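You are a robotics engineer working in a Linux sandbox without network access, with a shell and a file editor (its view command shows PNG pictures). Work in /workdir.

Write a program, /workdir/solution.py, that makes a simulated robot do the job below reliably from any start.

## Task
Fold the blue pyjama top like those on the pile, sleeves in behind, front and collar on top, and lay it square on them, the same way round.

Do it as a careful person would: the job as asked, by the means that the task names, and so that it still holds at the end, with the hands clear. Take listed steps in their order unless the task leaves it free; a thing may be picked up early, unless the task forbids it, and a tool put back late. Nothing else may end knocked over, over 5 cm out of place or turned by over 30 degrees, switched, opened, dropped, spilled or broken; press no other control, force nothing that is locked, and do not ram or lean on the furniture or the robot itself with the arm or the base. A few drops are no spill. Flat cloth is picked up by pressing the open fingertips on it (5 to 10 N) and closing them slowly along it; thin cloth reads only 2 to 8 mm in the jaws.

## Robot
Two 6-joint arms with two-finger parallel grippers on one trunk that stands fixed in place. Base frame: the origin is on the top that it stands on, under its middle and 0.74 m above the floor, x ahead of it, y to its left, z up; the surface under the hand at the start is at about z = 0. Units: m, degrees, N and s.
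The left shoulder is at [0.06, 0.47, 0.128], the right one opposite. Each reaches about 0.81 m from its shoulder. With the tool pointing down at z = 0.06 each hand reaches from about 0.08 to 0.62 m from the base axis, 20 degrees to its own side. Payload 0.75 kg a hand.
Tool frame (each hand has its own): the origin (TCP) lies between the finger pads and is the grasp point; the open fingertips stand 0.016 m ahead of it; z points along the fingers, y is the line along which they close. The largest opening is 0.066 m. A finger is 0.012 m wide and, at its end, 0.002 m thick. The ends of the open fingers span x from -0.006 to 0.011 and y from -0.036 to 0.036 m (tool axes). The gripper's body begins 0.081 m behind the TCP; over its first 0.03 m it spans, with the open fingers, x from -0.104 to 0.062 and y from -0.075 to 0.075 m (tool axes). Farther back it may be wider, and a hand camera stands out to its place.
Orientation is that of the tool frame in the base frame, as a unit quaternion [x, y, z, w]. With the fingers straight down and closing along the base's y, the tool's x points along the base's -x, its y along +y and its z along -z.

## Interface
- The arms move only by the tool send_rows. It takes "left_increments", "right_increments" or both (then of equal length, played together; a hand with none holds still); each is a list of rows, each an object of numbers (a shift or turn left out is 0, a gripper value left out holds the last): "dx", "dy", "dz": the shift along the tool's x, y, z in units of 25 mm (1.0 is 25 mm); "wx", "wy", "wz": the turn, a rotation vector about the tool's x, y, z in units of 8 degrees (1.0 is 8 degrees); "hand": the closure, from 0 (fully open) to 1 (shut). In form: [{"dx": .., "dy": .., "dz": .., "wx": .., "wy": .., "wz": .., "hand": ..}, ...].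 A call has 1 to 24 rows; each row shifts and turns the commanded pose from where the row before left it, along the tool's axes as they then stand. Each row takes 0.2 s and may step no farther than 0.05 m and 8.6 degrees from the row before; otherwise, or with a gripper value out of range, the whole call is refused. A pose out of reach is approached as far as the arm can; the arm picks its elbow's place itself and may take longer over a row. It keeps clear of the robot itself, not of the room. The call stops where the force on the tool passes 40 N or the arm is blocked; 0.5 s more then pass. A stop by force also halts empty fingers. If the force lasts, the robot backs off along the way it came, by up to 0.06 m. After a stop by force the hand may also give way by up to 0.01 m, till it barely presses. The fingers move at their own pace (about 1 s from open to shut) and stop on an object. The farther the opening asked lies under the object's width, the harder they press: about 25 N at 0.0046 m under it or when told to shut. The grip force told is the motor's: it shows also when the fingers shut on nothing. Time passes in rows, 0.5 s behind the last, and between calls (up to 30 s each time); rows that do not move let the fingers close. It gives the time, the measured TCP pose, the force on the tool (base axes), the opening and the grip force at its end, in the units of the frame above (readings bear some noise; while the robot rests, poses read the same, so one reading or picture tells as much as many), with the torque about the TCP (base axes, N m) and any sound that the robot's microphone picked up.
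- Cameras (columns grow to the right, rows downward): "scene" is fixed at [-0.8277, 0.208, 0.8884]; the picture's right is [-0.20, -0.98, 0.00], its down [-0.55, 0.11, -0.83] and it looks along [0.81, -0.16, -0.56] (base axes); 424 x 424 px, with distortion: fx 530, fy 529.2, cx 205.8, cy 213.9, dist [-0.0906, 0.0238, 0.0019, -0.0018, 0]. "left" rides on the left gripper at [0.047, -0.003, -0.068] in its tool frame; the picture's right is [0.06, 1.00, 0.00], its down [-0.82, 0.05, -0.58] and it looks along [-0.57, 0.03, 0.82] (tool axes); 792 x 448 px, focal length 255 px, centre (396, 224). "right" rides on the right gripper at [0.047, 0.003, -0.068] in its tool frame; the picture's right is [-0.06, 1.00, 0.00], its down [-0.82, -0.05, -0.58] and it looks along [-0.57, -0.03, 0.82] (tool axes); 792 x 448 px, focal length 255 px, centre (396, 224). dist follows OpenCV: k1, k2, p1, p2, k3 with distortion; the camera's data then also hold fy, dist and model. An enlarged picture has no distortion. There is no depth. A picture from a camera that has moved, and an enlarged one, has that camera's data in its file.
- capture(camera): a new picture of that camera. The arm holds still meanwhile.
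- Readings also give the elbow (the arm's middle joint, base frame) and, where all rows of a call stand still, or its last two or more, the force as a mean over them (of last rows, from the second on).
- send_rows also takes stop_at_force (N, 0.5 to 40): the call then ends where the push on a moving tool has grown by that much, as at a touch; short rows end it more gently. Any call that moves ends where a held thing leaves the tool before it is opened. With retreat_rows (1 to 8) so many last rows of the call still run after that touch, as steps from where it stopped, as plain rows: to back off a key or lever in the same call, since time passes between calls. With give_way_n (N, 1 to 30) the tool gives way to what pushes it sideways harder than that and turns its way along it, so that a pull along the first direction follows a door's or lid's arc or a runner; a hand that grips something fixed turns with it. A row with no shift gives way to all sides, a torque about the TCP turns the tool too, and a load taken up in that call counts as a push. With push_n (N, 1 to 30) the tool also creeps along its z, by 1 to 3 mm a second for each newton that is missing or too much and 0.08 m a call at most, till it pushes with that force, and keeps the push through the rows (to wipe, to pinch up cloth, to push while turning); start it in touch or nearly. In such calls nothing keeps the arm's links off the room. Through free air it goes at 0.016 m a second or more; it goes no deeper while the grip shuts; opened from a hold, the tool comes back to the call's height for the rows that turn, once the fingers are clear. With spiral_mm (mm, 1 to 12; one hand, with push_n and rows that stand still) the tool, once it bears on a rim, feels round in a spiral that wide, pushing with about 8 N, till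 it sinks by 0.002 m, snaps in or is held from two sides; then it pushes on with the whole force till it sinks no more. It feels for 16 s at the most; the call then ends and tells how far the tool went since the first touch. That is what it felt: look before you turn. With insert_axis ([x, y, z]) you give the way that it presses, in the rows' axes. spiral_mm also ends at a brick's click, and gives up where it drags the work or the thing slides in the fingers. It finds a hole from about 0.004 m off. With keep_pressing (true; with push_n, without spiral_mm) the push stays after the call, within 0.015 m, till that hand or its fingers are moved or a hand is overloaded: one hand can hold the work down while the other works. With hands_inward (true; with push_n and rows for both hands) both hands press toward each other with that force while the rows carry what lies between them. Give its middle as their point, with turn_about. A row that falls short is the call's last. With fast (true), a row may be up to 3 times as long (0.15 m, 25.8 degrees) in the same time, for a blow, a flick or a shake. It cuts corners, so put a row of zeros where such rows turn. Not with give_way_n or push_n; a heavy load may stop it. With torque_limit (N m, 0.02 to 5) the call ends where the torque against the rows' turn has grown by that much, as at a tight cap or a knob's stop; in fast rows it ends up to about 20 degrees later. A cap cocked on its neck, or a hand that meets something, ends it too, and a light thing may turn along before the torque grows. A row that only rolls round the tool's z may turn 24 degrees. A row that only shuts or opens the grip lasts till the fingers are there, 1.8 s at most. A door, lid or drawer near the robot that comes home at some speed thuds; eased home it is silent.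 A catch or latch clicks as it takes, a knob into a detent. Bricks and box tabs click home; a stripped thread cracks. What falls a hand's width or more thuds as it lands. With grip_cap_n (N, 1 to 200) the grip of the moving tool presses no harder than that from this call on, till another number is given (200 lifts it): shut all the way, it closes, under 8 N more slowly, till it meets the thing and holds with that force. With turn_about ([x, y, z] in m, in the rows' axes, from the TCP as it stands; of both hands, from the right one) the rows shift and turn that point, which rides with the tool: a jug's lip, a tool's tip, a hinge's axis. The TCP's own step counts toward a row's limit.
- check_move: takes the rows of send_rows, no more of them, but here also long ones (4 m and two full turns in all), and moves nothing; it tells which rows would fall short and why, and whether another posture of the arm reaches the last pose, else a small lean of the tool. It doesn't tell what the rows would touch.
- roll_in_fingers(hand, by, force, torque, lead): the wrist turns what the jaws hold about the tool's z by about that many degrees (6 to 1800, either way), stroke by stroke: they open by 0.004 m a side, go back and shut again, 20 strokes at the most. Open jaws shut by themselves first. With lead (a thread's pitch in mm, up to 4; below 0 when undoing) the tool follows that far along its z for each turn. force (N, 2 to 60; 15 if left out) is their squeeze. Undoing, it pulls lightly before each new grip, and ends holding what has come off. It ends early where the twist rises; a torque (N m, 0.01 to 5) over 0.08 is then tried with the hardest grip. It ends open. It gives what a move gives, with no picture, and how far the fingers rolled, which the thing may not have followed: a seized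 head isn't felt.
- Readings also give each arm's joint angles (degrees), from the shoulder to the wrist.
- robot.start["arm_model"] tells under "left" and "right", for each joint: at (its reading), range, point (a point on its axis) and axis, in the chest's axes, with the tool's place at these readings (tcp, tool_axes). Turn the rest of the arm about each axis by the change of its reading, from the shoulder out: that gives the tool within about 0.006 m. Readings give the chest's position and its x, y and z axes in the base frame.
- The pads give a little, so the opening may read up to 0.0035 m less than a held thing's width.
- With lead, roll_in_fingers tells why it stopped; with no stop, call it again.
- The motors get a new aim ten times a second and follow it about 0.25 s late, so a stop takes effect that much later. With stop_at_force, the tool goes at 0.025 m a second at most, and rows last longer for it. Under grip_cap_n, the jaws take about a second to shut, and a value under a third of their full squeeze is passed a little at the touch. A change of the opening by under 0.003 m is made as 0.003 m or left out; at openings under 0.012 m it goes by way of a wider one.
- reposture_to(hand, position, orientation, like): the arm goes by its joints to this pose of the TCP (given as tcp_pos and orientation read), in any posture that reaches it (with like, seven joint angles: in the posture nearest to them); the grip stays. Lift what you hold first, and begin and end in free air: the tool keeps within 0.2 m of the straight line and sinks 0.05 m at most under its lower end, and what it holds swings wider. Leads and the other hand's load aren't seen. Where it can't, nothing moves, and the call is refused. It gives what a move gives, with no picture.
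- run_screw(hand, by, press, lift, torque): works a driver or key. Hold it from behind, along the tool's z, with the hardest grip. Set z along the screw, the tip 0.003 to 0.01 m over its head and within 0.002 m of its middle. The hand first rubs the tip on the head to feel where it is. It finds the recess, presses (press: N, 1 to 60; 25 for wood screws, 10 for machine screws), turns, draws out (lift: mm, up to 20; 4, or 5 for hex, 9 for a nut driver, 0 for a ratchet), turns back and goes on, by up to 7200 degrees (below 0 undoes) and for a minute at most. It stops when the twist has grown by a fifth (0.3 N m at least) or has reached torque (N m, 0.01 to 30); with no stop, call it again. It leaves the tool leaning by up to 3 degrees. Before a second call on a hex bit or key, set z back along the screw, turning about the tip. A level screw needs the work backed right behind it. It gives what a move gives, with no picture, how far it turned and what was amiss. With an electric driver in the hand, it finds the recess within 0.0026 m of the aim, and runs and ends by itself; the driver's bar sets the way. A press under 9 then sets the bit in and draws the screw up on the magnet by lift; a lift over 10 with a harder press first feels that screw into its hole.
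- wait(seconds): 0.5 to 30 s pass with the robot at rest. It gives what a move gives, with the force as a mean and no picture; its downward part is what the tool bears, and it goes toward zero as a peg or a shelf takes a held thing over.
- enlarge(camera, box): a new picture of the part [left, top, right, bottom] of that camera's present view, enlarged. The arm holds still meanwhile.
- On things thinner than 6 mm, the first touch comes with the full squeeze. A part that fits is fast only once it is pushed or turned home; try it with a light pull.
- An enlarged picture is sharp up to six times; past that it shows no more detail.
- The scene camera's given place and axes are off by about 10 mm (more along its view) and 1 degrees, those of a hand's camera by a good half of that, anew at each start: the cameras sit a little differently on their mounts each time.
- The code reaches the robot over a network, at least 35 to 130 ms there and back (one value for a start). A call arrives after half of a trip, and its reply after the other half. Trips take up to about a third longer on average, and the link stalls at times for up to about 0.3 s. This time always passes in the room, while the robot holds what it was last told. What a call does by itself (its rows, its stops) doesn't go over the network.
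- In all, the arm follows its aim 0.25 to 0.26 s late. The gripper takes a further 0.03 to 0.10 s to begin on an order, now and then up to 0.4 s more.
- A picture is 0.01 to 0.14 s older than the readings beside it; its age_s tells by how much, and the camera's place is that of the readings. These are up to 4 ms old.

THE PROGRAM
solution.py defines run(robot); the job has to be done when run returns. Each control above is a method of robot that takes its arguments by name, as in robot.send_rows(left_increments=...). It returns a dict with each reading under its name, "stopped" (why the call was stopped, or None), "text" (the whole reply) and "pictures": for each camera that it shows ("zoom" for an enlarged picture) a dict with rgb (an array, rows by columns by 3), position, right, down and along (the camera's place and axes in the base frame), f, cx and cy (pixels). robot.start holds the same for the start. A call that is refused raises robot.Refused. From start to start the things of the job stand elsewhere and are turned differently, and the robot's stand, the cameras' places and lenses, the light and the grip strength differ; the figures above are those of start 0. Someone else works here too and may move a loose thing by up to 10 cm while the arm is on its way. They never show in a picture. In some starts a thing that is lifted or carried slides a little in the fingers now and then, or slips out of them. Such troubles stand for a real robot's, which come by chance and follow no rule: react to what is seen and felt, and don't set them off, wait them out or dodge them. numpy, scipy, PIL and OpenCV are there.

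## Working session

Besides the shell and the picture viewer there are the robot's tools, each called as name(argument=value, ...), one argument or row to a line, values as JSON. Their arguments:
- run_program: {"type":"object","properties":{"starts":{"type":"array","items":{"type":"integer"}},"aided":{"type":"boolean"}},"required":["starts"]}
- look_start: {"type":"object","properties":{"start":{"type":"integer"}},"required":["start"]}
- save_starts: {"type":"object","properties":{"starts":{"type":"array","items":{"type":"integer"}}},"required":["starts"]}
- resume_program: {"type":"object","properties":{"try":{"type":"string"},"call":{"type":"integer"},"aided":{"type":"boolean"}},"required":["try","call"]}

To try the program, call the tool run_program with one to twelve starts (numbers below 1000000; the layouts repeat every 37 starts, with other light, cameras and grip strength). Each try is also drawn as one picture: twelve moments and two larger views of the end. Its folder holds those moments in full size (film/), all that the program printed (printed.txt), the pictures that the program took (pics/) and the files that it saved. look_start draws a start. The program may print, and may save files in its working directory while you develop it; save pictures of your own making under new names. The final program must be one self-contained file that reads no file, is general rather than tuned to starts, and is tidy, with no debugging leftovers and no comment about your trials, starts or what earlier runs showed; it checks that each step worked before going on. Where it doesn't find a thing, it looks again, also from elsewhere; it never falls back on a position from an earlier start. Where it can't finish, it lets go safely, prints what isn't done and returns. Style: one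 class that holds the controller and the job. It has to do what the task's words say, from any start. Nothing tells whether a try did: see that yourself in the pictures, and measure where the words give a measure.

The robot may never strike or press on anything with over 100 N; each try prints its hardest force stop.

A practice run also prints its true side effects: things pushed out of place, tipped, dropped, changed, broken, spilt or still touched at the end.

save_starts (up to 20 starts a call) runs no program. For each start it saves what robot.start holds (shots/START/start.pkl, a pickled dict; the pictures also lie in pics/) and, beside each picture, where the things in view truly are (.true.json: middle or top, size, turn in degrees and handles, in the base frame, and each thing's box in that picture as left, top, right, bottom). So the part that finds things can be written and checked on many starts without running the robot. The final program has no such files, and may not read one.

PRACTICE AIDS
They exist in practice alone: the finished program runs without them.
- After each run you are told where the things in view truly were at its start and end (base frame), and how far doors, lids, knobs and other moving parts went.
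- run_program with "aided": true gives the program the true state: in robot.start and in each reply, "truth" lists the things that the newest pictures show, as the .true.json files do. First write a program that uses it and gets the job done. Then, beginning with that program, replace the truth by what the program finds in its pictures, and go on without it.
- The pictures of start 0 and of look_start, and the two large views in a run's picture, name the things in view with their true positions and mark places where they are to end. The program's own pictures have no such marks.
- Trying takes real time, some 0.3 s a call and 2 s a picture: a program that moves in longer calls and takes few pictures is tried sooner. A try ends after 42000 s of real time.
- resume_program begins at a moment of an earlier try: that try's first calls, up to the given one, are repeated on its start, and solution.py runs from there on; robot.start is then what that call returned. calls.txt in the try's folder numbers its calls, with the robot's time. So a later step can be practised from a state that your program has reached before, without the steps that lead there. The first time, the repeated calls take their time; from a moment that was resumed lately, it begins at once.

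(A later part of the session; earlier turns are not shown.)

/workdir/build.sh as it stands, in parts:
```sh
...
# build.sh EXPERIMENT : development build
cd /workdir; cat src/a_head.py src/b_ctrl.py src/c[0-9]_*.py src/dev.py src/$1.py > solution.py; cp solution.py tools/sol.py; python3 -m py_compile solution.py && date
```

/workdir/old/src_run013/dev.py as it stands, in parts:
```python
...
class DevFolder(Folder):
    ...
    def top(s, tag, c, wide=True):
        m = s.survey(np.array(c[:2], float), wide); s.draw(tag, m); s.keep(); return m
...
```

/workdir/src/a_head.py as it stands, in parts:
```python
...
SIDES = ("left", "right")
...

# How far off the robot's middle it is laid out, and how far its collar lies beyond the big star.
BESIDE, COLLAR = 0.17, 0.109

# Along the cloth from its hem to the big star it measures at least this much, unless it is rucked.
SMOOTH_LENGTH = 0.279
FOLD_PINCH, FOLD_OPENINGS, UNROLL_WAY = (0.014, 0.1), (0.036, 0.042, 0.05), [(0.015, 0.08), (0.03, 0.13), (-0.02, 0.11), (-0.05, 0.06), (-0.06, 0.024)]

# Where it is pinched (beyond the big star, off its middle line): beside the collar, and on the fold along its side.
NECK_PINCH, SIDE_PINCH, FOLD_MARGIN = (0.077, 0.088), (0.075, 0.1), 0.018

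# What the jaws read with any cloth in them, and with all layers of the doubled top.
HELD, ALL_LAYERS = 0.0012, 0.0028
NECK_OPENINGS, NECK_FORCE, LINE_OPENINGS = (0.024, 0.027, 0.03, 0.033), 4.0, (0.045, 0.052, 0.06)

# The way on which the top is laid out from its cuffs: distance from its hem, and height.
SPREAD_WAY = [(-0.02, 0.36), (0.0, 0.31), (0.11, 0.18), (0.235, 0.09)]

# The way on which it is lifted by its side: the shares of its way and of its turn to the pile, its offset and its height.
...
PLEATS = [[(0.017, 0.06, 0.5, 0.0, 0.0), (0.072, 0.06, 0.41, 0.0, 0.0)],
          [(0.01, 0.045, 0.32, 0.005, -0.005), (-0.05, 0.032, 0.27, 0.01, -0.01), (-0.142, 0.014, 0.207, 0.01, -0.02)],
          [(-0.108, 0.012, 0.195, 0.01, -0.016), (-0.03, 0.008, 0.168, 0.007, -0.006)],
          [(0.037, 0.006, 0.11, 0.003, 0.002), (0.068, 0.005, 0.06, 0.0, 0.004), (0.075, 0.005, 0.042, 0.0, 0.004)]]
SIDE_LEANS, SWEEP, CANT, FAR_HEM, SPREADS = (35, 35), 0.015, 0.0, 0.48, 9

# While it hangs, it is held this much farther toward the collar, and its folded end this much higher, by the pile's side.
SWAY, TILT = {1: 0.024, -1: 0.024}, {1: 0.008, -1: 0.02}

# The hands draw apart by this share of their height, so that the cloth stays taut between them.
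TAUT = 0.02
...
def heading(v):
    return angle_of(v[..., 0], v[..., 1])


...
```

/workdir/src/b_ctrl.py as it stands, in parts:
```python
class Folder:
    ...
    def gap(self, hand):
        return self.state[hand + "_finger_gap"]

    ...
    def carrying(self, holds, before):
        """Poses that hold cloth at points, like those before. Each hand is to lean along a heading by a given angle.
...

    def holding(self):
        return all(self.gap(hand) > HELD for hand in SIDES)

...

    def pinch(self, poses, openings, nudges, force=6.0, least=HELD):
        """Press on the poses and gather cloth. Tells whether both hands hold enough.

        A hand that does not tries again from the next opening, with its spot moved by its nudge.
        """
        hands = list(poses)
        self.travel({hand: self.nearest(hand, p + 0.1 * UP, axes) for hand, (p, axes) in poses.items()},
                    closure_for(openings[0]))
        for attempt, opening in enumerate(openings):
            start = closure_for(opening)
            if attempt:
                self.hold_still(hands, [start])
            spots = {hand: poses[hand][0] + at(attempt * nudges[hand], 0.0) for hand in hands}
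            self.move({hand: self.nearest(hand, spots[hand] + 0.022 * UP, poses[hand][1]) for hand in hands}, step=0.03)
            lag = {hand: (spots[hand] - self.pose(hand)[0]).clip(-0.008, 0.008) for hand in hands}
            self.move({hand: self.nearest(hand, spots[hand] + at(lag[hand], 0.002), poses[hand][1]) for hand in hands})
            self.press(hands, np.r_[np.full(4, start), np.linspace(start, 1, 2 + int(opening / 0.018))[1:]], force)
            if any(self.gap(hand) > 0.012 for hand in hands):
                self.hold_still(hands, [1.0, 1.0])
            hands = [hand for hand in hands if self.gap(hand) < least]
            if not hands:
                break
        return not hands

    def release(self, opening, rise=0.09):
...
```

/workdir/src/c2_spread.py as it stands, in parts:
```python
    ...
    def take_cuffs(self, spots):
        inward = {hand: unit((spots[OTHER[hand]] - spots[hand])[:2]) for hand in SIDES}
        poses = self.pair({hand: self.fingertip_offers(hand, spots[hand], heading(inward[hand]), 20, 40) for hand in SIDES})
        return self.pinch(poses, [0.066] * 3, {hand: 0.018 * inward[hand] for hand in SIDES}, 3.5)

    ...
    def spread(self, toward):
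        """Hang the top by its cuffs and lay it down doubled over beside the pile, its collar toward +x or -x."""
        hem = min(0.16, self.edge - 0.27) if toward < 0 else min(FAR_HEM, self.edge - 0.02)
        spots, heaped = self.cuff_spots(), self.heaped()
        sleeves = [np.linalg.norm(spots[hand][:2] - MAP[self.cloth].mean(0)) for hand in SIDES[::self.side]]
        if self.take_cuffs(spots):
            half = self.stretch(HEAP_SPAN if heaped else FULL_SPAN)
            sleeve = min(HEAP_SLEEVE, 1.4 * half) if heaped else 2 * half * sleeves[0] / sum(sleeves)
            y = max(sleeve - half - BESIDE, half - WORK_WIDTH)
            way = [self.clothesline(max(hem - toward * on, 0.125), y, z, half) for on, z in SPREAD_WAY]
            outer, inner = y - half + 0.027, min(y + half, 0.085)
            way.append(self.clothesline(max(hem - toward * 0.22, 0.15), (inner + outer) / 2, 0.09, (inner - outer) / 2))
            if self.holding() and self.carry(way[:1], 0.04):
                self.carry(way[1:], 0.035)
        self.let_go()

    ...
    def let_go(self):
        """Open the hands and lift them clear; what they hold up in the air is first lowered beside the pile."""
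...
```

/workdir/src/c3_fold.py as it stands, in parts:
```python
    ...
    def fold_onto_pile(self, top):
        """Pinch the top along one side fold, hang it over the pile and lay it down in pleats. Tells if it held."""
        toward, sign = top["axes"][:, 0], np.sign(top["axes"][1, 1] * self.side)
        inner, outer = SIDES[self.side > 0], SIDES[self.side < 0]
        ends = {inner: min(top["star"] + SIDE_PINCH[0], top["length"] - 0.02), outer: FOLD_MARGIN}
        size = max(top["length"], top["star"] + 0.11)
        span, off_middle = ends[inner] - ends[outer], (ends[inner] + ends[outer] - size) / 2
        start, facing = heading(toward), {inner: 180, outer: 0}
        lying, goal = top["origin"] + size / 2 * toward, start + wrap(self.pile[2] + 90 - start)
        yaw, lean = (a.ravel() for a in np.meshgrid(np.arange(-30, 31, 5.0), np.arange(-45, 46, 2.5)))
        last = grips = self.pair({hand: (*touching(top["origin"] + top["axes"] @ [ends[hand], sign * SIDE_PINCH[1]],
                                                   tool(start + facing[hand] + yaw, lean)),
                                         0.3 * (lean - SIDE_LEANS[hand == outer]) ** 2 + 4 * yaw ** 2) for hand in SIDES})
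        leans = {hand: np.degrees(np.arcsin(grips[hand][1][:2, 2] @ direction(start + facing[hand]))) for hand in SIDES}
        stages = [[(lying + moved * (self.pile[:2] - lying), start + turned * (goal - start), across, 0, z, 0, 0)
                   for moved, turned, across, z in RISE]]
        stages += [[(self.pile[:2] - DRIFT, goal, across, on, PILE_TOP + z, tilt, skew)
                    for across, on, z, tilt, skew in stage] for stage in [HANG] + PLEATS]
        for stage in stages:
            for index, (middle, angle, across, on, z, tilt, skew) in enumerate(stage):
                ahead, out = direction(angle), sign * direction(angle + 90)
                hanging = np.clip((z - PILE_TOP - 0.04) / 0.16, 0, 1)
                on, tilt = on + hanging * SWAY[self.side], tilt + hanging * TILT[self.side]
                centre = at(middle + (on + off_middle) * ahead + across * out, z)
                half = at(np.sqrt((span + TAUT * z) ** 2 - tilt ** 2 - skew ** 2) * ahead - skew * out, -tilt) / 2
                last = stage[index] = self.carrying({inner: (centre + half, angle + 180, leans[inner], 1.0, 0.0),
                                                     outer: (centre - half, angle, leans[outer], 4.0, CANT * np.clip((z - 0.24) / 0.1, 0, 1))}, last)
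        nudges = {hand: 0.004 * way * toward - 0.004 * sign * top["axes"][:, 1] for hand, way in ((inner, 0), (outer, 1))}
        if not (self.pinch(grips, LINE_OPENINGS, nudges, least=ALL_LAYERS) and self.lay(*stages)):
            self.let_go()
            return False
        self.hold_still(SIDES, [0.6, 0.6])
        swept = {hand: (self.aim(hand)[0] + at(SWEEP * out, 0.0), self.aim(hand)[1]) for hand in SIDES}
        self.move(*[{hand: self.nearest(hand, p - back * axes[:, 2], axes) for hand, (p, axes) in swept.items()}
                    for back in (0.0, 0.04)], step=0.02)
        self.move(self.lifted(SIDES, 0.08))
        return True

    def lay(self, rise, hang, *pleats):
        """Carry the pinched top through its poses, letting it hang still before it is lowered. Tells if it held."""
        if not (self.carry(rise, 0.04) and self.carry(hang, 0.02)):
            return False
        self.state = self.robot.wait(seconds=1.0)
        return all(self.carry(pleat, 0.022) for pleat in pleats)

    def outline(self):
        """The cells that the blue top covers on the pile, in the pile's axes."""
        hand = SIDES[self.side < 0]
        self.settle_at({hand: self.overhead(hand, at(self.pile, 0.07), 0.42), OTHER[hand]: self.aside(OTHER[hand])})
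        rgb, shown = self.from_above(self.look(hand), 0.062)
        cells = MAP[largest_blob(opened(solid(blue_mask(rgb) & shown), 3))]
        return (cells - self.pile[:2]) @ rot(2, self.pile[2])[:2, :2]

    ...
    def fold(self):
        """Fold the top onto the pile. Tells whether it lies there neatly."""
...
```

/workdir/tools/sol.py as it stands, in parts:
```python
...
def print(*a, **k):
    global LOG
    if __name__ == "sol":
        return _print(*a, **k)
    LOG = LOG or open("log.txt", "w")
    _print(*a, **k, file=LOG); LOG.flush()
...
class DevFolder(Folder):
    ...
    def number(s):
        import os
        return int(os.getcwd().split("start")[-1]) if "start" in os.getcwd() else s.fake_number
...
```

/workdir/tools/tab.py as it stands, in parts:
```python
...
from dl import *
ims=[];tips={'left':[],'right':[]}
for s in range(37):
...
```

```bash
cd /workdir; cat tools/geo.py; python3 tools/geo.py 054 055 056 2>&1 | cut -c1-220; cat src/dev.py | sed -n 1,212p
```

```text
import glob,re,sys,os,numpy as np
OUT={'054 793':'ROLL','054 787':'ROLL','054 795':'wr','055 814':'ROLL','055 817':'crease-','055 832':'CREASE','055 837':'CREASE','055 849':'crease-','056 824':'CREASE','056 851':'ROLL','056 867':'ROLL','056 875':'ROLL','056 886':'ROLL','056 869':'peek'}
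num=lambda l:[float(x) for x in re.findall(r'-?\d+\.?\d*',l)]
for r in sys.argv[1:]:
  for d in sorted(glob.glob(f'/workdir/runs/{r}_start*')):
    L=open(d+'/log.txt').read().split('\n'); st=int(d.split('start')[1]); B=st%37 in (0,3,6,10,12,16,18,19,23,24,34,35); Z={}; pin=None
    for i,l in enumerate(L):
        if l.startswith('[pinch'): pin=l
        if re.match(r'\[z\d\]',l):
            P=np.array([num(m) for m in re.findall(r'[lr] \[([^]]*)\]',l)]); v=num([x for x in L[i:i+3] if 'in pile' in x][0]); H=np.array(v[:4]).reshape(2,2); c=0 if B else 1
            Z[l[2]]=dict(c=np.r_[H[c],1000*P[c,2]],f=np.r_[H[1-c],1000*P[1-c,2]],T=np.c_[np.array(v[4:14]).reshape(5,2),v[14:19]],pin=pin)
    if '4' not in Z: continue
    pin=Z['0']['pin']; P=np.array([num(m) for m in re.findall(r'[lr] \[([^]]*)\]',pin)]); g=re.findall(r'g(\d+\.\d)',pin)[::1 if B else -1]
    z=Z['2']; y=Z['1']; f=lambda a:'('+' '.join(f'{x:4.0f}' for x in a)+')'
    ln=re.findall(r'/ *(-?\d+)',[l for l in L if 'carry' in l][-1])[::1 if B else -1]
    var=open(d+'/variant.txt').read()[:14] if os.path.exists(d+'/variant.txt') else ''
    print(r,st,'AB'[B],f"{var:14s} lean {ln[0]:>3} {ln[1]:>3} g {g[0]} {g[1]} span {1000*np.linalg.norm(P[0]-P[1]):.0f} {np.linalg.norm(z['c']-z['f'])-1000*np.linalg.norm(P[0]-P[1]):+3.0f} dz {z['f'][2]-z['c'][2]:3.0f} z0: farsh {f(Z['0']['T'][3])} cuff {f(Z['0']['T'][0])} ncuff {f(Z['0']['T'][1])} end farsh {f(Z['4']['T'][3,:2])}",OUT.get(f'{r} {st}',''))
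054 779 A {}             lean  35 -17 g 6.0 7.2 span 154  +6 dz  15 z0: farsh ( -10  116  343) cuff ( -87  -28   84) ncuff (  53  -10  270) end farsh ( -75   86) 
054 781 A {}             lean  35 -17 g 4.4 7.2 span 153 +10 dz  18 z0: farsh (  -9   94  346) cuff (-102    1   83) ncuff (  -2  -47  276) end farsh ( -76   50) 
054 783 B {}             lean  15  35 g 6.7 5.3 span 165  +2 dz  34 z0: farsh ( -14  129  329) cuff (  14   17   63) ncuff (  64   15  284) end farsh ( -49   63) 
054 786 A {'AGAIN': 1, ' lean  35   0 g 6.0 7.4 span 162  +3 dz  26 z0: farsh (   2  140  350) cuff ( -61   56   59) ncuff (  15   27  294) end farsh ( -71  108) 
054 787 B {}             lean -17  38 g 4.5 6.3 span 159  +5 dz  36 z0: farsh (  11  153  340) cuff ( -42   67   57) ncuff (  12  -32  296) end farsh ( -70  113) ROLL
054 788 A {}             lean  35 -17 g 7.7 7.0 span 158  +2 dz  21 z0: farsh ( -11  112  339) cuff ( -56   -2   79) ncuff (   1  -54  283) end farsh ( -72   85) 
054 793 B {}             lean  -2  35 g 3.3 6.9 span 160 +11 dz  39 z0: farsh (   6  108  322) cuff ( -33  -58   67) ncuff (  47  -54  297) end farsh ( -23   63) ROLL
054 795 B {'AGAIN': 1, ' lean -13  35 g 4.3 4.3 span 162  +2 dz  32 z0: farsh (  -1  145  338) cuff ( -43   49   55) ncuff (  58   71  328) end farsh ( -65   95) wr
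054 799 A {}             lean  35 -17 g 6.4 7.2 span 160  +2 dz  20 z0: farsh ( -15  105  340) cuff ( -41    5   81) ncuff (   6  -28  272) end farsh ( -70   82) 
054 804 A {}             lean  35 -15 g 4.5 7.2 span 154  +7 dz  17 z0: farsh (  -2  111  340) cuff ( -88  -27   80) ncuff ( -15  -29  273) end farsh ( -70   90) 
055 814 B C              lean  -5  35 g 4.7 4.3 span 164 +10 dz  25 z0: farsh (  -7   93  331) cuff ( -25   40   86) ncuff ( -11  -35  284) end farsh ( -58   68) ROLL
055 817 B LS             lean   0  32 g 4.8 5.1 span 155 +14 dz  31 z0: farsh (  -5  124  319) cuff ( -52  -14   56) ncuff (  26  -38  289) end farsh ( -99   81) crease-
055 820 B MH             lean  15  35 g 6.2 4.9 span 148 +14 dz  30 z0: farsh ( -20  135  326) cuff ( -57   26   56) ncuff (  19    8  294) end farsh ( -55   92) 
055 826 B LMS            lean  -5  32 g 4.9 7.8 span 147 +19 dz  33 z0: farsh (  13  133  319) cuff (  -8   34   55) ncuff (  46  -20  295) end farsh ( -66   86) 
055 832 B MCST           lean   3  35 g 3.5 4.3 span 150 +12 dz   6 z0: farsh ( -11  139  341) cuff ( -79  -21   67) ncuff ( -26  -28  283) end farsh ( -77  111) CREASE
055 833 B CSH            lean  12  35 g 5.9 4.9 span 160  -0 dz  17 z0: farsh (  -6   97  329) cuff (-118   -6   82) ncuff ( -15  -44  271) end farsh ( -76   82) 
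055 837 B SHT            lean  18  35 g 4.4 6.8 span 164  +4 dz  11 z0: farsh (   7  156  336) cuff ( -57   87   56) ncuff (  27  -28  287) end farsh ( -79  109) CREASE
055 838 B LHT            lean   5  30 g 6.3 4.1 span 161  +5 dz   6 z0: farsh (   1  145  331) cuff ( -46   47   56) ncuff (  24  -36  288) end farsh ( -72  100) 
055 848 B MT             lean  -2  35 g 6.6 6.6 span 142 +14 dz  11 z0: farsh (  -1  138  316) cuff ( -49   79   56) ncuff (  31  -28  285) end farsh ( -62  109) 
055 849 B LMCSHT         lean  12  30 g 4.3 8.6 span 147  +6 dz  10 z0: farsh (  -4  120  336) cuff ( -88   14   67) ncuff (   5   -8  270) end farsh ( -83   93) crease-
056 783 B 26 30 10 35 0  lean  15  30 g 5.7 7.2 span 153  +3 dz  21 z0: farsh (  -3   91  321) cuff ( -93  -34   71) ncuff (  -9  -15  284) end farsh ( -69   77) 
056 824 B 26 15 10 35 0  lean  25  30 g 4.8 4.5 span 151  +0 dz  26 z0: farsh ( -31  135  340) cuff ( -90   18   71) ncuff ( -15  -22  290) end farsh ( -83  102) CREASE
056 851 B 18 30 10 35 1  lean  35  30 g 4.9 4.3 span 147  -1 dz  25 z0: farsh ( -22   84  335) cuff (-101    7   89) ncuff ( -24  -37  300) end farsh ( -71   75) ROLL
056 854 B 18 15 10 35 0  lean  10  30 g 3.0 6.8 span 160 +10 dz  23 z0: farsh ( -21   94  333) cuff ( -92   31   90) ncuff ( -18  -28  276) end farsh ( -73   67) 
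056 863 B 18 30 20 35 0  lean   5  30 g 6.1 6.8 span 158  +7 dz  29 z0: farsh ( -15   77  325) cuff ( -59   27   79) ncuff ( -20  -52  310) end farsh (-101   60) 
056 867 B 18 15 20 35 2  lean   7  30 g 7.1 6.5 span 165  +3 dz  31 z0: farsh ( -13   90  331) cuff ( -77  -37   88) ncuff ( -17  -12  287) end farsh ( -61   67) ROLL
056 869 B 26 30 20 35 3  lean -15  38 g 5.8 6.5 span 146  +6 dz  33 z0: farsh (   0  122  338) cuff ( -56  -35   62) ncuff (  39   -3  318) end farsh ( -99   96) peek
056 870 B 26 15 20 35 0  lean  15  30 g 5.0 6.7 span 155  +5 dz  30 z0: farsh ( -37   69  323) cuff (-104  -23   87) ncuff (  53  -11  277) end farsh ( -51   48) 
056 874 B 26 0 10 50 2   lean  -7  30 g 4.2 5.7 span 143 +10 dz  22 z0: farsh ( -19   87  322) cuff ( -69  -35   72) ncuff ( -12  -41  304) end farsh ( -71   79) 
056 875 B 26 15 15 50 0  lean  12  30 g 6.8 7.8 span 156  +7 dz  35 z0: farsh ( -16   83  336) cuff ( -41   43   89) ncuff ( -17  -29  278) end farsh ( -96   62) ROLL
056 885 B 26 30 15 35 1  lean  12  30 g 6.1 6.5 span 155  +9 dz  33 z0: farsh ( -22   98  346) cuff (-101   27   98) ncuff ( -23  -20  288) end farsh (-100   83) 
056 886 B 22 22 15 35 3  lean  12  30 g 4.8 4.3 span 157  +4 dz  28 z0: farsh (  -8  105  325) cuff ( -55   35   71) ncuff ( -23  -19  290) end farsh ( -58   75) ROLL

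GiveUp = RuntimeError

import time, pickle, traceback
np.set_printoptions(precision=3, suppress=True, linewidth=220)
_print = print
LOG = None
def print(*a, **k):
    global LOG
    if __name__ == "sol":
        return _print(*a, **k)
    LOG = LOG or open("log.txt", "w")
    _print(*a, **k, file=LOG); LOG.flush()
KNOWN = ("t:", "left_", "right_", "chest", "left joints", "right joints")
class Spy:
    def __init__(s, robot):
        s.r = robot; s.start = robot.start; s.Refused = robot.Refused; s.n = 0; s.T = {}; s.t0 = time.time(); s.t = 0; s.note(robot.start)
    def note(s, out):
        for t in out.get("truth") or []: s.T[t["name"].replace("folded ", "").split()[0]] = t
    def __getattr__(s, name):
        def call(**kw):
            out = getattr(s.r, name)(**kw); s.n += 1
            s.t = out.get("t", s.t); s.note(out)
            extra = [l for l in out["text"].split("\n") if not l.startswith(KNOWN) and l != "taken" and not l.startswith("stops so far")]
            if extra and name not in ("check_move", "enlarge"): print(f"   #{s.n} {name} {[k for k in kw if 'incr' not in k]}:", " | ".join(extra)[:400])
            return out
        return call
class DevFolder(Folder):
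    tag = "top"
    def __init__(s, robot):
        s.resumed = robot.start["t"] > 1
        if not s.resumed:
            return super().__init__(Spy(robot))
        import glob
        s.robot, s.state, s.push_table = Spy(robot), robot.start, None
        fs = sorted(glob.glob(f"/workdir/runs/{globals().get('FROM', '*')}_start{s.number()}/k*.pkl"), key=lambda f: f.split("/k")[-1])
        f = [f for f in fs if robot.start["t"] - float(f.split("_")[-1][:-4]) > -0.1][-1]; print("resumed", f); s.later = fs[fs.index(f) + 1:]
        k = pickle.load(open(f, "rb")); s.__dict__.update(k); s.robot.n = k["n"]; s.robot.T = {**k.get("T", {}), **s.robot.T}; s.state = robot.start if "left_tcp_pos" in robot.start else k["state"]
        s.brightest = {h: v.astype("f4") / 100 for h, v in s.brightest.items()}; s.mosaic = s.mosaic.astype("f4") / 180
    def blue(s): return s.robot.T.get("blue")
    def true_pile(s, name="pink"):
        t = s.robot.T.get(name); return np.r_[t["centre"][:2], t["yaw"]] if t else np.zeros(3)
    def show(s, tag):
        print(f"[{tag}] #{s.robot.n} t={s.robot.t} wall={time.time()-s.robot.t0:.0f}", *[f"| {h[0]} {s.pose(h)[0]} e{((s.pose(h)[0]-s.aim(h)[0])*1000).round()} F{s.state[h+'_force']} g{s.gap(h)*1000:.1f}" for h in SIDES])
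    def tell(s):
        b = s.blue()
        if b: print("      truth", b["own_corners"], b["neck"], b["top_z"], b["corners"])
    def scene(s, tag, c=(0.3, 0, 0.1), rad=0.45):
        if not hasattr(s.robot, "cam") or not isinstance(s.robot.cam, dict):
            s.robot.cam = (s.robot.start.get("pictures") or {}).get("scene") or s.robot.capture(camera="scene")["pictures"]["scene"]
        p = s.robot.cam
        v = np.array(c) - p["position"]; z = v @ p["along"]
        u, w = p["cx"] + p["f"] * (v @ p["right"]) / z, p["cy"] + p["f"] * (v @ p["down"]) / z; r = min(p["f"] * rad / z, 212)
        u, w = np.clip([u, w], r, 424 - r)
        im = s.robot.enlarge(camera="scene", box=[int(b) for b in (u - r, w - r, u + r, w + r)])["pictures"]["zoom"]["rgb"]
        s.save(tag, im); s.show(tag); s.tell()
    def number(s):
        import os
        return int(os.getcwd().split("start")[-1]) if "start" in os.getcwd() else s.fake_number
    def sketch(s, tag, mosaic, marks=(), mask=None):
        im = np.ascontiguousarray(np.clip(mosaic * 220, 0, 255).astype(np.uint8))
        cv2.imwrite(f"m{s.robot.n:03d}_{tag}.png", np.clip(mosaic * 180, 0, 255).astype(np.uint8)[..., ::-1])
        if mask is not None: cv2.drawContours(im, cv2.findContours(mask.astype("u1"), 0, 1)[0], -1, (255, 140, 0), 1)
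        b = s.blue(); pt = lambda p: tuple(int(round(c)) for c in to_cell(np.array(p)))
        for k, p in enumerate(b["own_corners"] + [b["neck"]] if b else []): cv2.circle(im, pt(p), 2, (255, 0, 0) if k < 2 else (255, 255, 0), -1)
        for p in marks: cv2.circle(im, pt(p), 3, (0, 255, 0), 1)
        im[::50, ::50] = 0
        s.save(tag, im.transpose(1, 0, 2)[::-1, ::-1][30:390, 50:650])
    def survey(s, centre):
        super().survey(np.array(centre[:2], float)); s.sketch(s.tag, s.mosaic, mask=s.cloth); s.show(s.tag); s.tell(); s.keep()
    def calibrate(s):
        super().calibrate(); s.show("cal"); print("misses", s.fit_errors().round(2), "pile", s.pile, "true", s.true_pile(), "home", s.pile_home, [len(a) for a in s.sights])
    def find_top(s):
        s.tag = "heap"; super().find_top()
    def spread(s, toward):
        super().spread(toward); s.tag = "L"
    def align(s, top):
        keep = NECK_OPENINGS
        if globals().pop("RUCK1", 0): globals()["NECK_OPENINGS"] = (0.043,) * 3
        super().align(top); s.tag = "A"; globals()["NECK_OPENINGS"] = keep
    def unroll(s, top):
        print("UNROLL"); super().unroll(top); s.tag = "U"
    def release(s, *a):
        s.show("release"); super().release(*a)
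    def pull(s):
        v = super().pull(); s.robot.pulls = (s.robot.__dict__.get("pulls") or []) + [round(v, 1)]; return v
    def even_up(s, toward, leeway):
        if globals().get("AGAIN", 0):
            globals()["AGAIN"] -= 1; top = s.see_top(toward); keep = NECK_OPENINGS
            if top and globals().pop("RUCK", 0): globals()["NECK_OPENINGS"] = (0.043,) * 3; s.align(top); s.see_top(toward); globals()["NECK_OPENINGS"] = keep
            return None
        return super().even_up(toward, leeway)
    def see_top(s, toward):
        top = super().see_top(toward); print("TOP", {k: np.round(v, 3).tolist() for k, v in top.items()} if top else None); return top
    def spot_pile(s):
        super().spot_pile(); print("spot", s.pile, s.true_pile())
    def slide_pile(s, goal):
        r = super().slide_pile(goal); print("SLID", r, "goal", goal, "seen", s.pile, "true", s.true_pile()); return r
    def fold_onto_pile(s, top):
        r = super().fold_onto_pile(top); print("FOLD", r)
        if r: s.tag = "folded"; s.keep(); s.finish()
        return r
    def outline(s):
        c = super().outline(); s.show("outline"); s.keep()
        im = s.rectified(s.last_view, 0.062, s.pile)
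        m = np.zeros((170, 170), "u1"); ij = np.rint(c / 0.002 * [1, -1] + 85).astype(int).clip(0, 169); m[ij[:, 1], ij[:, 0]] = 1
        cv2.drawContours(im, [2 * k for k in cv2.findContours(closed(m, 1).astype("u1"), 0, 1)[0]], -1, (255, 255, 0), 1); s.save("out", im)
        if len(c): print("   sides", [tuple(int(round(1000 * v)) for v in side_profile(c, k)) for k in range(4)], "pile", s.true_pile(), "seen", s.pile)
        return c
    def look(s, hand, box=None):
        v = super().look(hand, box); s.robot.view = v; return v
    last_view = property(lambda s: s.robot.view)
    def tuck(s, *a):
        print("TUCK", np.array(a)); super().tuck(*a); s.show("tucked")
    def feel_along(s, hand, way, axes):
        move = s.move; L = []
        def logged(*a, **k):
            r = move(*a, **k); p, R = s.pose(hand); t = p + TIP * R[:, 2]; L.append((*s.inpile([t])[0], round(1000 * (p[2] - touching(p[:2], R)[0][2])))); return r
        s.move = logged; super().feel_along(hand, way, axes); del s.move; print("      tips", L, "lean", np.degrees(np.arccos(-axes[2, 2])).round())
    def push(s, *plan):
        h = super().push(*plan); print("push", np.array(plan), h, "expect", s.pile); return h
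    def locate_pile(s, hand):
        super().locate_pile(hand); print(f"   t={s.robot.t} seen", s.pile, "pink", s.true_pile(), "green", s.true_pile("green"))
    def play(s, paths, grip=None, **options):
        P = {h: [np.array(a) for a in zip(s.aim(h), *paths.get(h, []))] for h in SIDES}
        sep = separation(P["left"], P["right"]).min(); cl = min(clearance(h, *P[h]).min() for h in paths)
        if not (sep > 0.008 and cl > 0.002): print(f"   !! #{s.robot.n + 1} separation {sep:.3f} clearance {cl:.3f}")
        return super().play(paths, grip, **options)
    def keep(s):
        k = {a: b for a, b in s.__dict__.items() if a not in ("robot", "push_table", "resumed", "later") and not callable(b)}
        k.update(brightest={h: (s.brightest[h] * 100).clip(0, 255).astype("u1") for h in SIDES}, mosaic=(s.mosaic * 180).clip(0, 255).astype("u1"), n=s.robot.n, T=s.robot.T, state={a: b for a, b in s.state.items() if a != "pictures"})
        pickle.dump(k, open(f"k{s.robot.n:03d}_{s.robot.t:.1f}.pkl", "wb"))
    def save(s, tag, im):
        cv2.imwrite(f"s{s.robot.n:03d}_{tag}.jpg", np.ascontiguousarray(im[..., ::-1]))
def run(robot):
    f = DevFolder(robot)
    try:
        experiment(f)
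    except Exception:
        print(traceback.format_exc()); _print(traceback.format_exc()[-300:])
def _stretch(s, y):
    s.robot.pulls = []; r = Folder.stretch(s, y); print(f"PULLS {r:.3f}", *s.robot.pulls); s.scene("hung", (0.32, -0.115 * s.side, 0.25), 0.42); return r
def _pinch(s, *a, **k):
    r = Folder.pinch(s, *a, **k); s.show(f"pinch {r}"); return r
def _press(s, hands, closure, force):
    Folder.press(s, hands, closure, force); print(f"      press #{s.robot.n}", round((1 - closure[0]) * 66), {h: round(s.gap(h) * 1000, 1) for h in hands})
def _inpile(s, pts):
    p = s.true_pile(); return ((np.array(pts)[:, :2] - p[:2]) @ rot(2, p[2])[:2, :2] * 1000).round().astype(int).tolist()
def _both(s, tag):
    s.scene(tag, at(s.pile, {"z0": 0.38, "z1": 0.28}.get(tag, 0.13)), {"z0": 0.26, "z1": 0.24}.get(tag, 0.2)); b = s.blue()
    if b: print("      in pile: hands", s.inpile([s.pose(h)[0] for h in SIDES]), "cuffs/shoulders/neck", s.inpile(b["own_corners"] + [b["neck"]]), "z", [round(1000 * c[2]) for c in b["own_corners"] + [b["neck"]]])
def _lay(s, rise, hang, *pleats):
    if not (s.carry(rise, 0.04) and s.carry(hang, 0.02)): return False
    s.state = s.robot.wait(seconds=1.0); s.both("z0")
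    for k, part in enumerate(pleats):
        if not s.carry(part, 0.022): s.show("lost"); return False
        s.both(f"z{k + 1}")
    return True
def _zoom(s, h, rad=0.15):
    v = s.look(h); px = project(v, at(s.pile[:2] + rad * 1.1 * direction(np.arange(0, 360, 30)), 0.06))[0]
    return s.look(h, s.box_around(px, 0))
def _finish(s, sides=True):
    h = SIDES[s.side < 0]
    s.settle_at({h: s.overhead(h, at(s.pile, 0.07), 0.42), OTHER[h]: s.aside(OTHER[h])}); v = s.zoom(h); ims = [s.rectified(v)]; views = [v]
    for h, k in ((h, -1), (OTHER[h], 1)) if sides else ():
        d = direction(s.pile[2] + 90) * k
        try: pose = s.nearest(h, at(s.pile[:2] + 0.25 * d, 0.085), tool(heading(-d), 10))
        except GiveUp: continue
        s.settle_at({h: s.nearest(h, pose[0] + 0.12 * UP, pose[1]), OTHER[h]: s.aside(OTHER[h])}); s.move({h: pose}); v = s.look(h)
        px = project(v, np.vstack([at(s.pile[:2] + 0.16 * direction(s.pile[2] + np.arange(45, 360, 90)), z) for z in (0.02, 0.1)]))[0]
        v = s.look(h, s.box_around(px, 0)); views.append(v); s.move(s.lifted([h], 0.12))
        g = np.stack(np.meshgrid(np.arange(-260, 260), -np.arange(-170, 170)), -1) * 0.00058; c = at(s.pile[:2], 0.055); fw = unit(c - v["origin"]); rt = unit(np.cross(fw, UP))
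        px = project(v, c + g[..., :1] * rt + g[..., 1:] * np.cross(rt, fw))[0].astype("f4")
        ims.append((cv2.remap(v["rgb"].astype("f4") / v["white"], px, None, cv2.INTER_LINEAR) * 220).clip(0, 255).astype("u1"))
    s.save("end", np.hstack(ims)); pickle.dump((views, s.pile, s.true_pile(), s.blue()), open(f"v{s.robot.n:03d}.pkl", "wb")); s.travel({h: s.aside(h) for h in SIDES})
    b = s.blue()
    if b: print("RESULT corners", s.inpile(b["corners"]), "own", s.inpile(b["own_corners"] + [b["neck"]]), "centre", s.inpile([b["centre"]]), b["centre"][2], "top", b["top_z"], "open", b["lies_open"], "pile", s.true_pile(), s.true_pile("green"))
def _rectified(s, v, z=0.07, p=None):
    p = s.true_pile() if p is None else p; g = np.stack(np.meshgrid(np.arange(-170, 170), -np.arange(-170, 170)), -1) * 0.001
    px = project(v, at(g @ rot(2, p[2])[:2, :2].T + s.pile[:2], z))[0].astype("f4")
    im = np.ascontiguousarray((cv2.remap(cv2.GaussianBlur(v["rgb"].astype("f4"), (0, 0), 0.7) / v["white"], px, None, cv2.INTER_LINEAR) * 220).clip(0, 255).astype("u1"))
    cv2.rectangle(im, (68, 68), (272, 272), (255, 0, 0), 1); return im
def _carrying(s, holds, before):
    try: r = Folder.carrying(s, holds, before)
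    except GiveUp: print("!! carry", holds); raise
    def ang(h):
        z = rot(2, -holds[h][1]) @ r[h][1][:, 2]; return f"lean {np.degrees(np.arcsin(z[0])):3.0f}/{holds[h][2]:3.0f} cant {angle_of(-z[2], z[1]):3.0f}"
    print("      carry", *[f"{h[0]} {holds[h][0]} {ang(h)} q {inverse(h, *r[h]).round()}" for h in SIDES])
    return r
for _n in "stretch pinch press inpile both lay zoom finish rectified carrying".split(): setattr(DevFolder, _n, globals()["_" + _n])

def next_variant(variants):
    """The resume experiments take their variants in turn from a queue file."""
    import os
    f = "/workdir/queue.txt"; q = open(f).read().split(); open(f, "w").write(" ".join(q[1:]))
    print("VARIANT", q[0]); open("variant.txt", "w").write(q[0]); return variants[q[0]]
def from_hang(f):
    """Replays the fold dry up to the hang, then goes on for real."""
    top = measure_top(f.cloth, f.mosaic, np.array([-f.side, 0.0])); f.pile = pickle.load(open(f.later[0], "rb"))["pile"]
    def dry(paths, grip=None, **o):
        for h, path in paths.items():
            for pose in path: f.row(h, inverse(h, *pose), None)
        return True
    f.play = dry; f.pinch = lambda *a, **k: True
    def lay(rise, hang, *pleats):
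        f.move(*rise, step=0.04); f.move(*hang, step=0.02)
        del f.play, f.pinch; f.show("hang")
        for k, part in enumerate(pleats):
            f.move(*part, step=0.022)
            if k in globals().get("SHOTS", ()): f.both(f"z{k + 1}")
        return True
    f.lay = lay; f.fold_onto_pile(top)
```

```bash
cd /workdir; for d in runs/05[3-6]_start* runs/04[1-9]_start*; do [ -f $d/log.txt ] || continue; s=${d##*start}; l=$((s%37)); case " 0 3 6 10 12 16 18 19 23 24 34 35 " in *" $l "*) t=B;; *) t=A;; esac; r=$(grep -E "press #[0-9]+ (45|52|60) " $d/log.txt | sed -E "s/ *press #[0-9]+ //; s/'left': /l/; s/'right': /r/" | tr '\n' ' '); [ -n "$r" ] && echo "${d#runs/} $t $r"; done | sort -k2,2 | cut -c1-150
```

```text
043_start631 A 45 {l7.6, r6.8} 
043_start640 A 45 {l6.1, r7.6} 
043_start642 A 45 {l7.1, r7.5} 
043_start651 A 45 {l6.2, r4.5} 
043_start654 A 45 {l6.9, r7.6} 
043_start662 A 45 {l3.8, r6.0} 
045_start667 A 45 {l6.6, r6.3} 
045_start668 A 45 {l7.3, r6.7} 
045_start671 A 45 {l7.0, r4.3} 
045_start675 A 45 {l6.9, r5.3} 
045_start699 A 45 {l8.3, r4.4} 
046_start699 A 45 {l8.4, r4.4} 
047_start223 A 45 {l7.3, r7.8} 
047_start231 A 45 {l8.5, r6.4} 
047_start631 A 45 {l6.8, r8.3} 
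047_start651 A 45 {l7.0, r4.5} 
047_start671 A 45 {l6.4, r6.4} 
047_start675 A 45 {l6.0, r6.9} 
047_start699 A 45 {l7.4, r5.5} 
048_start699 A 45 {l7.8, r4.4} 
049_start699 A 45 {l6.4, r5.2} 
054_start779 A 45 {l7.2, r6.0} 
054_start781 A 45 {l7.2, r4.4} 
054_start786 A 45 {l7.4, r6.0} 
054_start788 A 45 {l7.0, r7.7} 
054_start799 A 45 {l7.2, r6.4} 
054_start804 A 45 {l7.2, r4.5} 
043_start629 B 45 {l5.9, r4.5} 
043_start639 B 45 {l5.9, r4.6} 
043_start641 B 45 {l4.5, r6.5} 
043_start647 B 45 {l7.0, r4.4} 
043_start653 B 45 {l4.3, r6.6} 
043_start664 B 45 {l4.6, r4.7} 
045_start669 B 45 {l4.4, r4.8} 
045_start672 B 45 {l4.3, r5.0} 
045_start676 B 45 {l4.9, r4.6} 
045_start682 B 45 {l6.6, r6.3} 
045_start684 B 45 {l6.3, r5.3} 
045_start685 B 45 {l4.3, r6.3} 
047_start647 B 45 {l5.5, r6.8} 
047_start669 B 45 {l5.4, r7.5} 
047_start682 B 45 {l4.5, r0.0} 52 {r2.5} 60 {r5.6} 
047_start684 B 45 {l4.4, r6.3} 
054_start783 B 45 {l6.7, r5.3} 
054_start787 B 45 {l4.5, r6.3} 
054_start793 B 45 {l3.3, r6.9} 
054_start795 B 45 {l4.3, r4.3} 
055_start814 B 45 {l4.7, r4.3} 
055_start817 B 45 {l4.8, r5.1} 
055_start820 B 45 {l6.2, r4.9} 
055_start826 B 45 {l4.9, r7.8} 
055_start830 B 45 {l1.8, r5.6} 52 {l2.2} 60 {l2.2} 
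055_start832 B 45 {l3.5, r4.3} 
055_start833 B 45 {l5.9, r4.9} 
055_start837 B 45 {l4.4, r6.8} 
055_start838 B 45 {l6.3, r4.1} 
055_start848 B 45 {l6.6, r6.6} 
055_start849 B 45 {l4.3, r8.6} 
056_start783 B 45 {l5.7, r7.2} 
056_start824 B 45 {l4.8, r4.5} 
056_start851 B 45 {l4.9, r4.3} 
056_start854 B 45 {l3.0, r6.8} 
056_start863 B 45 {l6.1, r6.8} 
056_start867 B 45 {l7.1, r6.5} 
056_start869 B 45 {l5.8, r6.5} 
056_start870 B 45 {l5.0, r6.7} 
056_start874 B 45 {l4.2, r5.7} 
056_start875 B 45 {l6.8, r7.8} 
056_start885 B 45 {l6.1, r6.5} 
056_start886 B 45 {l4.8, r4.3} 
```

```bash
cd /workdir; cp -r src src_056; python3 - <<'E'
import re
p='src/a_head.py'; s=open(p).read()
s=s.replace('''FOLD_PINCH, FOLD_OPENINGS, UNROLL_WAY = (0.014, 0.1), (0.036, 0.042, 0.05), [(0.015, 0.08), (0.03, 0.13), (-0.02, 0.11), (-0.05, 0.06), (-0.06, 0.024)]

# Where it is pinched (beyond the big star, off its middle line): beside the collar, and on the fold along its side.
NECK_PINCH, SIDE_PINCH, FOLD_MARGIN = (0.077, 0.088), (0.075, 0.1), 0.018

# What the jaws read with any cloth in them, and with all layers of the doubled top.
HELD, ALL_LAYERS = 0.0012, 0.0028
NECK_OPENINGS, NECK_FORCE, LINE_OPENINGS = (0.024, 0.027, 0.03, 0.033), 4.0, (0.045, 0.052, 0.06)

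# The way on which the top is laid out from its cuffs: distance from its hem, and height.
SPREAD_WAY = [(-0.02, 0.36), (0.0, 0.31), (0.11, 0.18), (0.235, 0.09)]
''','''
# Where it is pinched (along it, off its middle line): from the big star on, beside the collar and at its side; from
# the fold on, to unroll it and to lift it.
NECK_PINCH, SIDE_PINCH, FOLD_PINCH, FOLD_MARGIN = (0.077, 0.088), (0.075, 0.1), (0.014, 0.1), {1: 0.018, -1: 0.024}

# What the jaws read with any cloth in them, with all layers of the doubled top, and with all of them at its fold.
HELD, ALL_LAYERS, WHOLE_FOLD = 0.0012, 0.0028, 0.0048

# The openings from which successive pinches start. A narrow one takes the upper layers alone.
NECK_OPENINGS, FOLD_OPENINGS, SIDE_OPENINGS = (0.024, 0.027, 0.03, 0.033), (0.036, 0.042, 0.05), (0.045, 0.052, 0.06)

# How hard the fingertips press on the cuffs, on what they draw over the table, and on the top's side.
CUFF_FORCE, DRAW_FORCE, SIDE_FORCE = 3.5, 4.0, {1: 6.0, -1: 6.0}

# The ways on which the top is laid out from its cuffs and on which its fold is drawn back: distance, and height.
SPREAD_WAY = [(-0.02, 0.36), (0.0, 0.31), (0.11, 0.18), (0.235, 0.09)]
UNROLL_WAY = [(0.015, 0.08), (0.06, 0.17), (-0.005, 0.13), (-0.05, 0.06), (-0.06, 0.024)]
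''')
s=s.replace('''SIDE_LEANS, SWEEP, CANT, FAR_HEM, SPREADS = (35, 35), 0.015, 0.0, 0.48, 9

# While it hangs, it is held this much farther toward the collar, and its folded end this much higher, by the pile's side.
SWAY, TILT = {1: 0.024, -1: 0.024}, {1: 0.008, -1: 0.02}
''','''
# The hands lean toward each other by these angles, at the collar and at the fold, and sweep this far as they let go.
COLLAR_LEAN, FOLD_LEAN, SWEEP = 35.0, {1: 35.0, -1: 30.0}, 0.015

# While the top hangs, it is held this much farther toward the collar, its folded end this much higher, and that hand
# canted by this angle. Like all pairs of this form, they go by the pile's side of the table.
SWAY, TILT, CANT = {1: 0.024, -1: 0.018}, {1: 0.008, -1: 0.002}, {1: 0.0, -1: 35.0}
''')
s=s.replace('''# How far off the robot's middle it is laid out, and how far its collar lies beyond the big star.
BESIDE, COLLAR = 0.17, 0.109
''','''# How far off the robot's middle it is laid out, at which x its hem comes down, and how often that is tried.
BESIDE, NEAR_HEM, FAR_HEM, SPREADS = 0.17, 0.16, 0.44, 9

# How far its collar lies beyond the big star.
COLLAR = 0.109
''')
open(p,'w').write(s)
p='src/c2_spread.py'; s=open(p).read()
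s=s.replace('min(0.16, self.edge - 0.27)','min(NEAR_HEM, self.edge - 0.27)').replace('NECK_FORCE','DRAW_FORCE').replace('for hand in SIDES}, 3.5)','for hand in SIDES}, CUFF_FORCE)')
open(p,'w').write(s)
p='src/b_ctrl.py'; s=open(p).read()
s=s.replace('''    def pinch(self, poses, openings, nudges, force=6.0, least=HELD):
        """Press on the poses and gather cloth. Tells whether both hands hold enough.

        A hand that does not tries again from the next opening, with its spot moved by its nudge.
        """
        hands = list(poses)
''','''    def pinch(self, poses, openings, nudges, force, wanted=None):
        """Press on the poses and gather cloth. Tells whether both hands hold any.

        A hand that holds less than wanted tries again from the next opening, with its spot moved by its nudge.
        """
        hands, wanted = list(poses), wanted or dict.fromkeys(poses, HELD)
''').replace('''self.gap(hand) < least]
            if not hands:
                break
        return not hands
''','''self.gap(hand) <= wanted[hand]]
            if not hands:
                break
        return self.holding()
''').replace('''    def holding(self):
        return all(self.gap(hand) > HELD for hand in SIDES)''','''    def holding(self, least=HELD):
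        return all(self.gap(hand) > least for hand in SIDES)''')
open(p,'w').write(s)
p='src/c3_fold.py'; s=open(p).read()
s=s.replace('outer: FOLD_MARGIN}','outer: FOLD_MARGIN[self.side]}')
s=s.replace('''        start, facing = heading(toward), {inner: 180, outer: 0}
''','''        start, facing, leans = heading(toward), {inner: 180, outer: 0}, {inner: COLLAR_LEAN, outer: FOLD_LEAN[self.side]}
''').replace('SIDE_LEANS[hand == outer]','leans[hand]')
s=s.replace('''                last = stage[index] = self.carrying({inner: (centre + half, angle + 180, leans[inner], 1.0, 0.0),
                                                     outer: (centre - half, angle, leans[outer], 4.0, CANT * np.clip((z - 0.24) / 0.1, 0, 1))}, last)
''','''                cant = CANT[self.side] * np.clip((z - 0.24) / 0.1, 0, 1)
                last = stage[index] = self.carrying({inner: (centre + half, angle + 180, leans[inner], 1.0, 0.0),
                                                     outer: (centre - half, angle, leans[outer], 4.0, cant)}, last)
''')
s=s.replace('''        if not (self.pinch(grips, LINE_OPENINGS, nudges, least=ALL_LAYERS) and self.lay(*stages)):
''','''        self.pinch(grips, SIDE_OPENINGS, nudges, SIDE_FORCE[self.side], {inner: ALL_LAYERS, outer: WHOLE_FOLD})
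        if not (self.holding(ALL_LAYERS) and self.lay(*stages)):
''')
open(p,'w').write(s)
E
cat > src/e32.py <<'E'
BL = [0, 3, 6, 10, 12, 16, 18, 19, 23, 24, 34, 35]
def skewed(d):
    P = [[list(w) for w in part] for part in PLEATS]
    for w, k in ((P[0][1], 0.5), (P[1][0], 1), (P[1][1], 1), (P[1][2], 0.2)):
        w[0] += k * d * 0.5; w[4] += k * d
    return P
G = [1, 1, 0, 1, 1, 1, 0, 0, 0, 1, 0]
PB = [G[-k:] + G[:-k] for k in range(11)] + [[0] * 11]
#          margin    skew     tilt    sway      taut      force
LEVELS = [(21, 26), (0, 10), (0, 5), (14, 23), (20, 32), (6, 9)]
DESIGN = [[l[b] for l, b in zip(LEVELS, row)] for row in PB]
VARS = [dict(FOLD_MARGIN={-1: d[0] / 1000}, PLEATS=skewed(-d[1] / 1000), TILT={-1: d[2] / 1000}, SWAY={-1: d[3] / 1000}, TAUT=d[4] / 1000, SIDE_FORCE={-1: float(d[5])},
             SIDE_PINCH=(0.075, 0.102), SPREADS=3) for d in DESIGN]
def experiment(f):
    k = BL.index(f.number() % 37); globals().update(VARS[k]); print("DESIGN", DESIGN[k]); open("variant.txt", "w").write(" ".join(map(str, DESIGN[k]))); f.tag = "heap"
    f.neaten = lambda: len(f.outline())
    try: f.fold()
    except GiveUp: print(traceback.format_exc()); f.let_go()
E
./build.sh e32; cat tools/t12.py; VAR=1 V=0 timeout 500 python3 tools/t12.py 0 3 2>&1 | tail -20
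```

```text
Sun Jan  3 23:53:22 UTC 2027
"""Dry run of spread, align, fold and tuck for reach. env V verbose, VAR variant index"""
import sys,os,time; sys.path.insert(0,'/workdir/tools')
from fake import *; from tr import truth
import cv2; from sol import *
os.makedirs('/tmp/w',exist_ok=True); os.chdir('/tmp/w'); rnd=np.random.default_rng(int(os.environ.get('SEED',1)))
if os.environ.get('VAR'): sol.__dict__.update(sol.VARS[int(os.environ['VAR'])])
for k in [int(a) for a in sys.argv[1:]] or range(37):
    r=Fake(k); f=sol.DevFolder(r); L=[]; sol.print=lambda *a,**k:L.append(' '.join(map(str,a))); T=truth(k); f.scene=f.both=f.keep=lambda *a:None; f.save=lambda *a:None; f.white={h:np.full(3,200,"f4") for h in SIDES}
    f.side=1 if T['pink']['centre'][1]>0 else -1; f.edge=min(.56,{5:.37,33:.362,22:.42,4:.416}.get(k,.5)) if f.side>0 else .56
    f.pile=np.r_[T['pink']['centre'][:2],T['pink']['yaw']]
    m=np.zeros(sol.MAP_SHAPE,'u1'); c=np.array(T['blue']['own_corners'])[:2,:2]; cv2.line(m,*[tuple(to_cell(p).astype(int).tolist()) for p in c],1,15); f.cloth=m>0
    f.travel({h:f.home(h) for h in sol.SIDES}); y=-.115*f.side; toward=-f.side*(-1 if os.environ.get('FLIP') else 1); stage='survey'; t0=time.time()
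    try:
        for centre in (np.array([.3,-.08*f.side]),MAP[f.cloth].mean(0).clip([.2,-.2],[.3,.2]),np.array([.3,y])):
            for inner in SIDES: f.settle_at({h:f.overlook(h,centre+np.array([0,SIGN[h]*(.08 if h==inner else .31)])) for h in SIDES})
        stage='spread'
        f.spread(toward); f.pile=f.stand(); m[:]=0; xf=.25 if toward>0 else min(.39,f.edge-.03); cv2.line(m,*[tuple(to_cell(np.array(p)).astype(int).tolist()) for p in ([xf,.1*f.side],[xf,-.6*f.side])],1,30); cv2.circle(m,tuple(to_cell(np.array([xf+toward*.1,-.15*f.side])).astype(int).tolist()),65,1,-1); f.cloth=m>0; f.pull=lambda:20*(abs(f.aim('left')[0][1]-f.aim('right')[0][1])>float(os.environ.get('SPAN',.74))); stage='respread'; f.spread(toward); f.pile=f.stand()+rnd.uniform(-1,1,3)*[.02,.02,10]; x=(sol.FAR_HEM-.225 if toward>0 else min(.41,f.edge-.0)); stage='align'
        a=(0 if toward>0 else 180)+rnd.uniform(-5,5); top=dict(origin=np.array([x+rnd.uniform(-.02,.02),y-f.side*rnd.uniform(.035,.06)]),axes=rot(2,a)[:2,:2],length=.232,star=.06)
        f.travel({h:f.home(h) for h in sol.SIDES}); f.align(top); f.unroll(dict(top,origin=top['origin']+.06*top['axes'][:,0])); stage='fold'
        top['origin']=top['origin']+.032*top['axes'][:,0]; top["length"]=.2; top["star"]=.088
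        f.travel({h:f.home(h) for h in sol.SIDES}); f.fold_onto_pile(top); stage='look'; h=SIDES[f.side<0]; o=f.overhead(h,at(f.pile,.07),.42)
        for sd in range(4):
            for pl in (-.07,.07):
                f.settle_at({h:o,OTHER[h]:f.aside(OTHER[h])})
                try: f.tuck(sd,pl,.125,.1,.058)
                except sol.GiveUp as e: L.append(f'!! tuck {sd} {pl}')
        if hasattr(sol,'pat'): sol.pat(f)
        stage='ok'
    except sol.GiveUp as e: stage+=repr(e)
    if os.environ.get("V"): print(*L,sep="\n")
    print(k,f.side,stage,f.pile,'t',round(r.st['t']),'cpu',round(time.time()-t0),[l for l in L if '!!' in l][:5],sorted(r.warn)[:1])
   #195 send_rows []: 
      tips [(64, -1, 33), (32, -5, 38), (31, -2, 64), (24, -8, 57), (15, -7, 58), (8, -12, 58), (-1, -12, 58), (64, 6, 63)] lean 50.0
   #196 send_rows []: 
[tucked] #196 t=251.40000000000035 wall=4 | l [0.33  0.52  0.361] e[-0. -0.  1.] F[0.2, -0.3, 0.3] g66.0 | r [ 0.225 -0.372  0.155] e[ 2. -1.  2.] F[0.2, 0.1, -1.5] g4.0
   #197 send_rows ['fast']: 
   #198 wait ['seconds']: 
TUCK [3.    0.07  0.125 0.1   0.058]
   #199 send_rows ['fast']: 
   #200 send_rows []: 
   #201 send_rows []: 
   #202 send_rows []: 
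   #203 send_rows []: 
   #204 send_rows []: 
   #205 send_rows []: 
   #206 send_rows []: 
   #207 send_rows []: 
      tips [(31, 135, 29), (-2, 131, 38), (-3, 134, 67), (-10, 128, 57), (-19, 128, 59), (-26, 124, 57), (-34, 124, 58), (30, 142, 63)] lean 50.0
   #208 send_rows []: 
[tucked] #208 t=264.9000000000004 wall=4 | l [0.33  0.52  0.361] e[-0. -0.  0.] F[0.2, -0.3, 0.3] g66.0 | r [ 0.361 -0.371  0.156] e[ 2. -1.  3.] F[0.2, 0.1, -1.5] g4.0
3 -1 ok [ 0.286 -0.209  0.992] t 265 cpu 4 [] []
```

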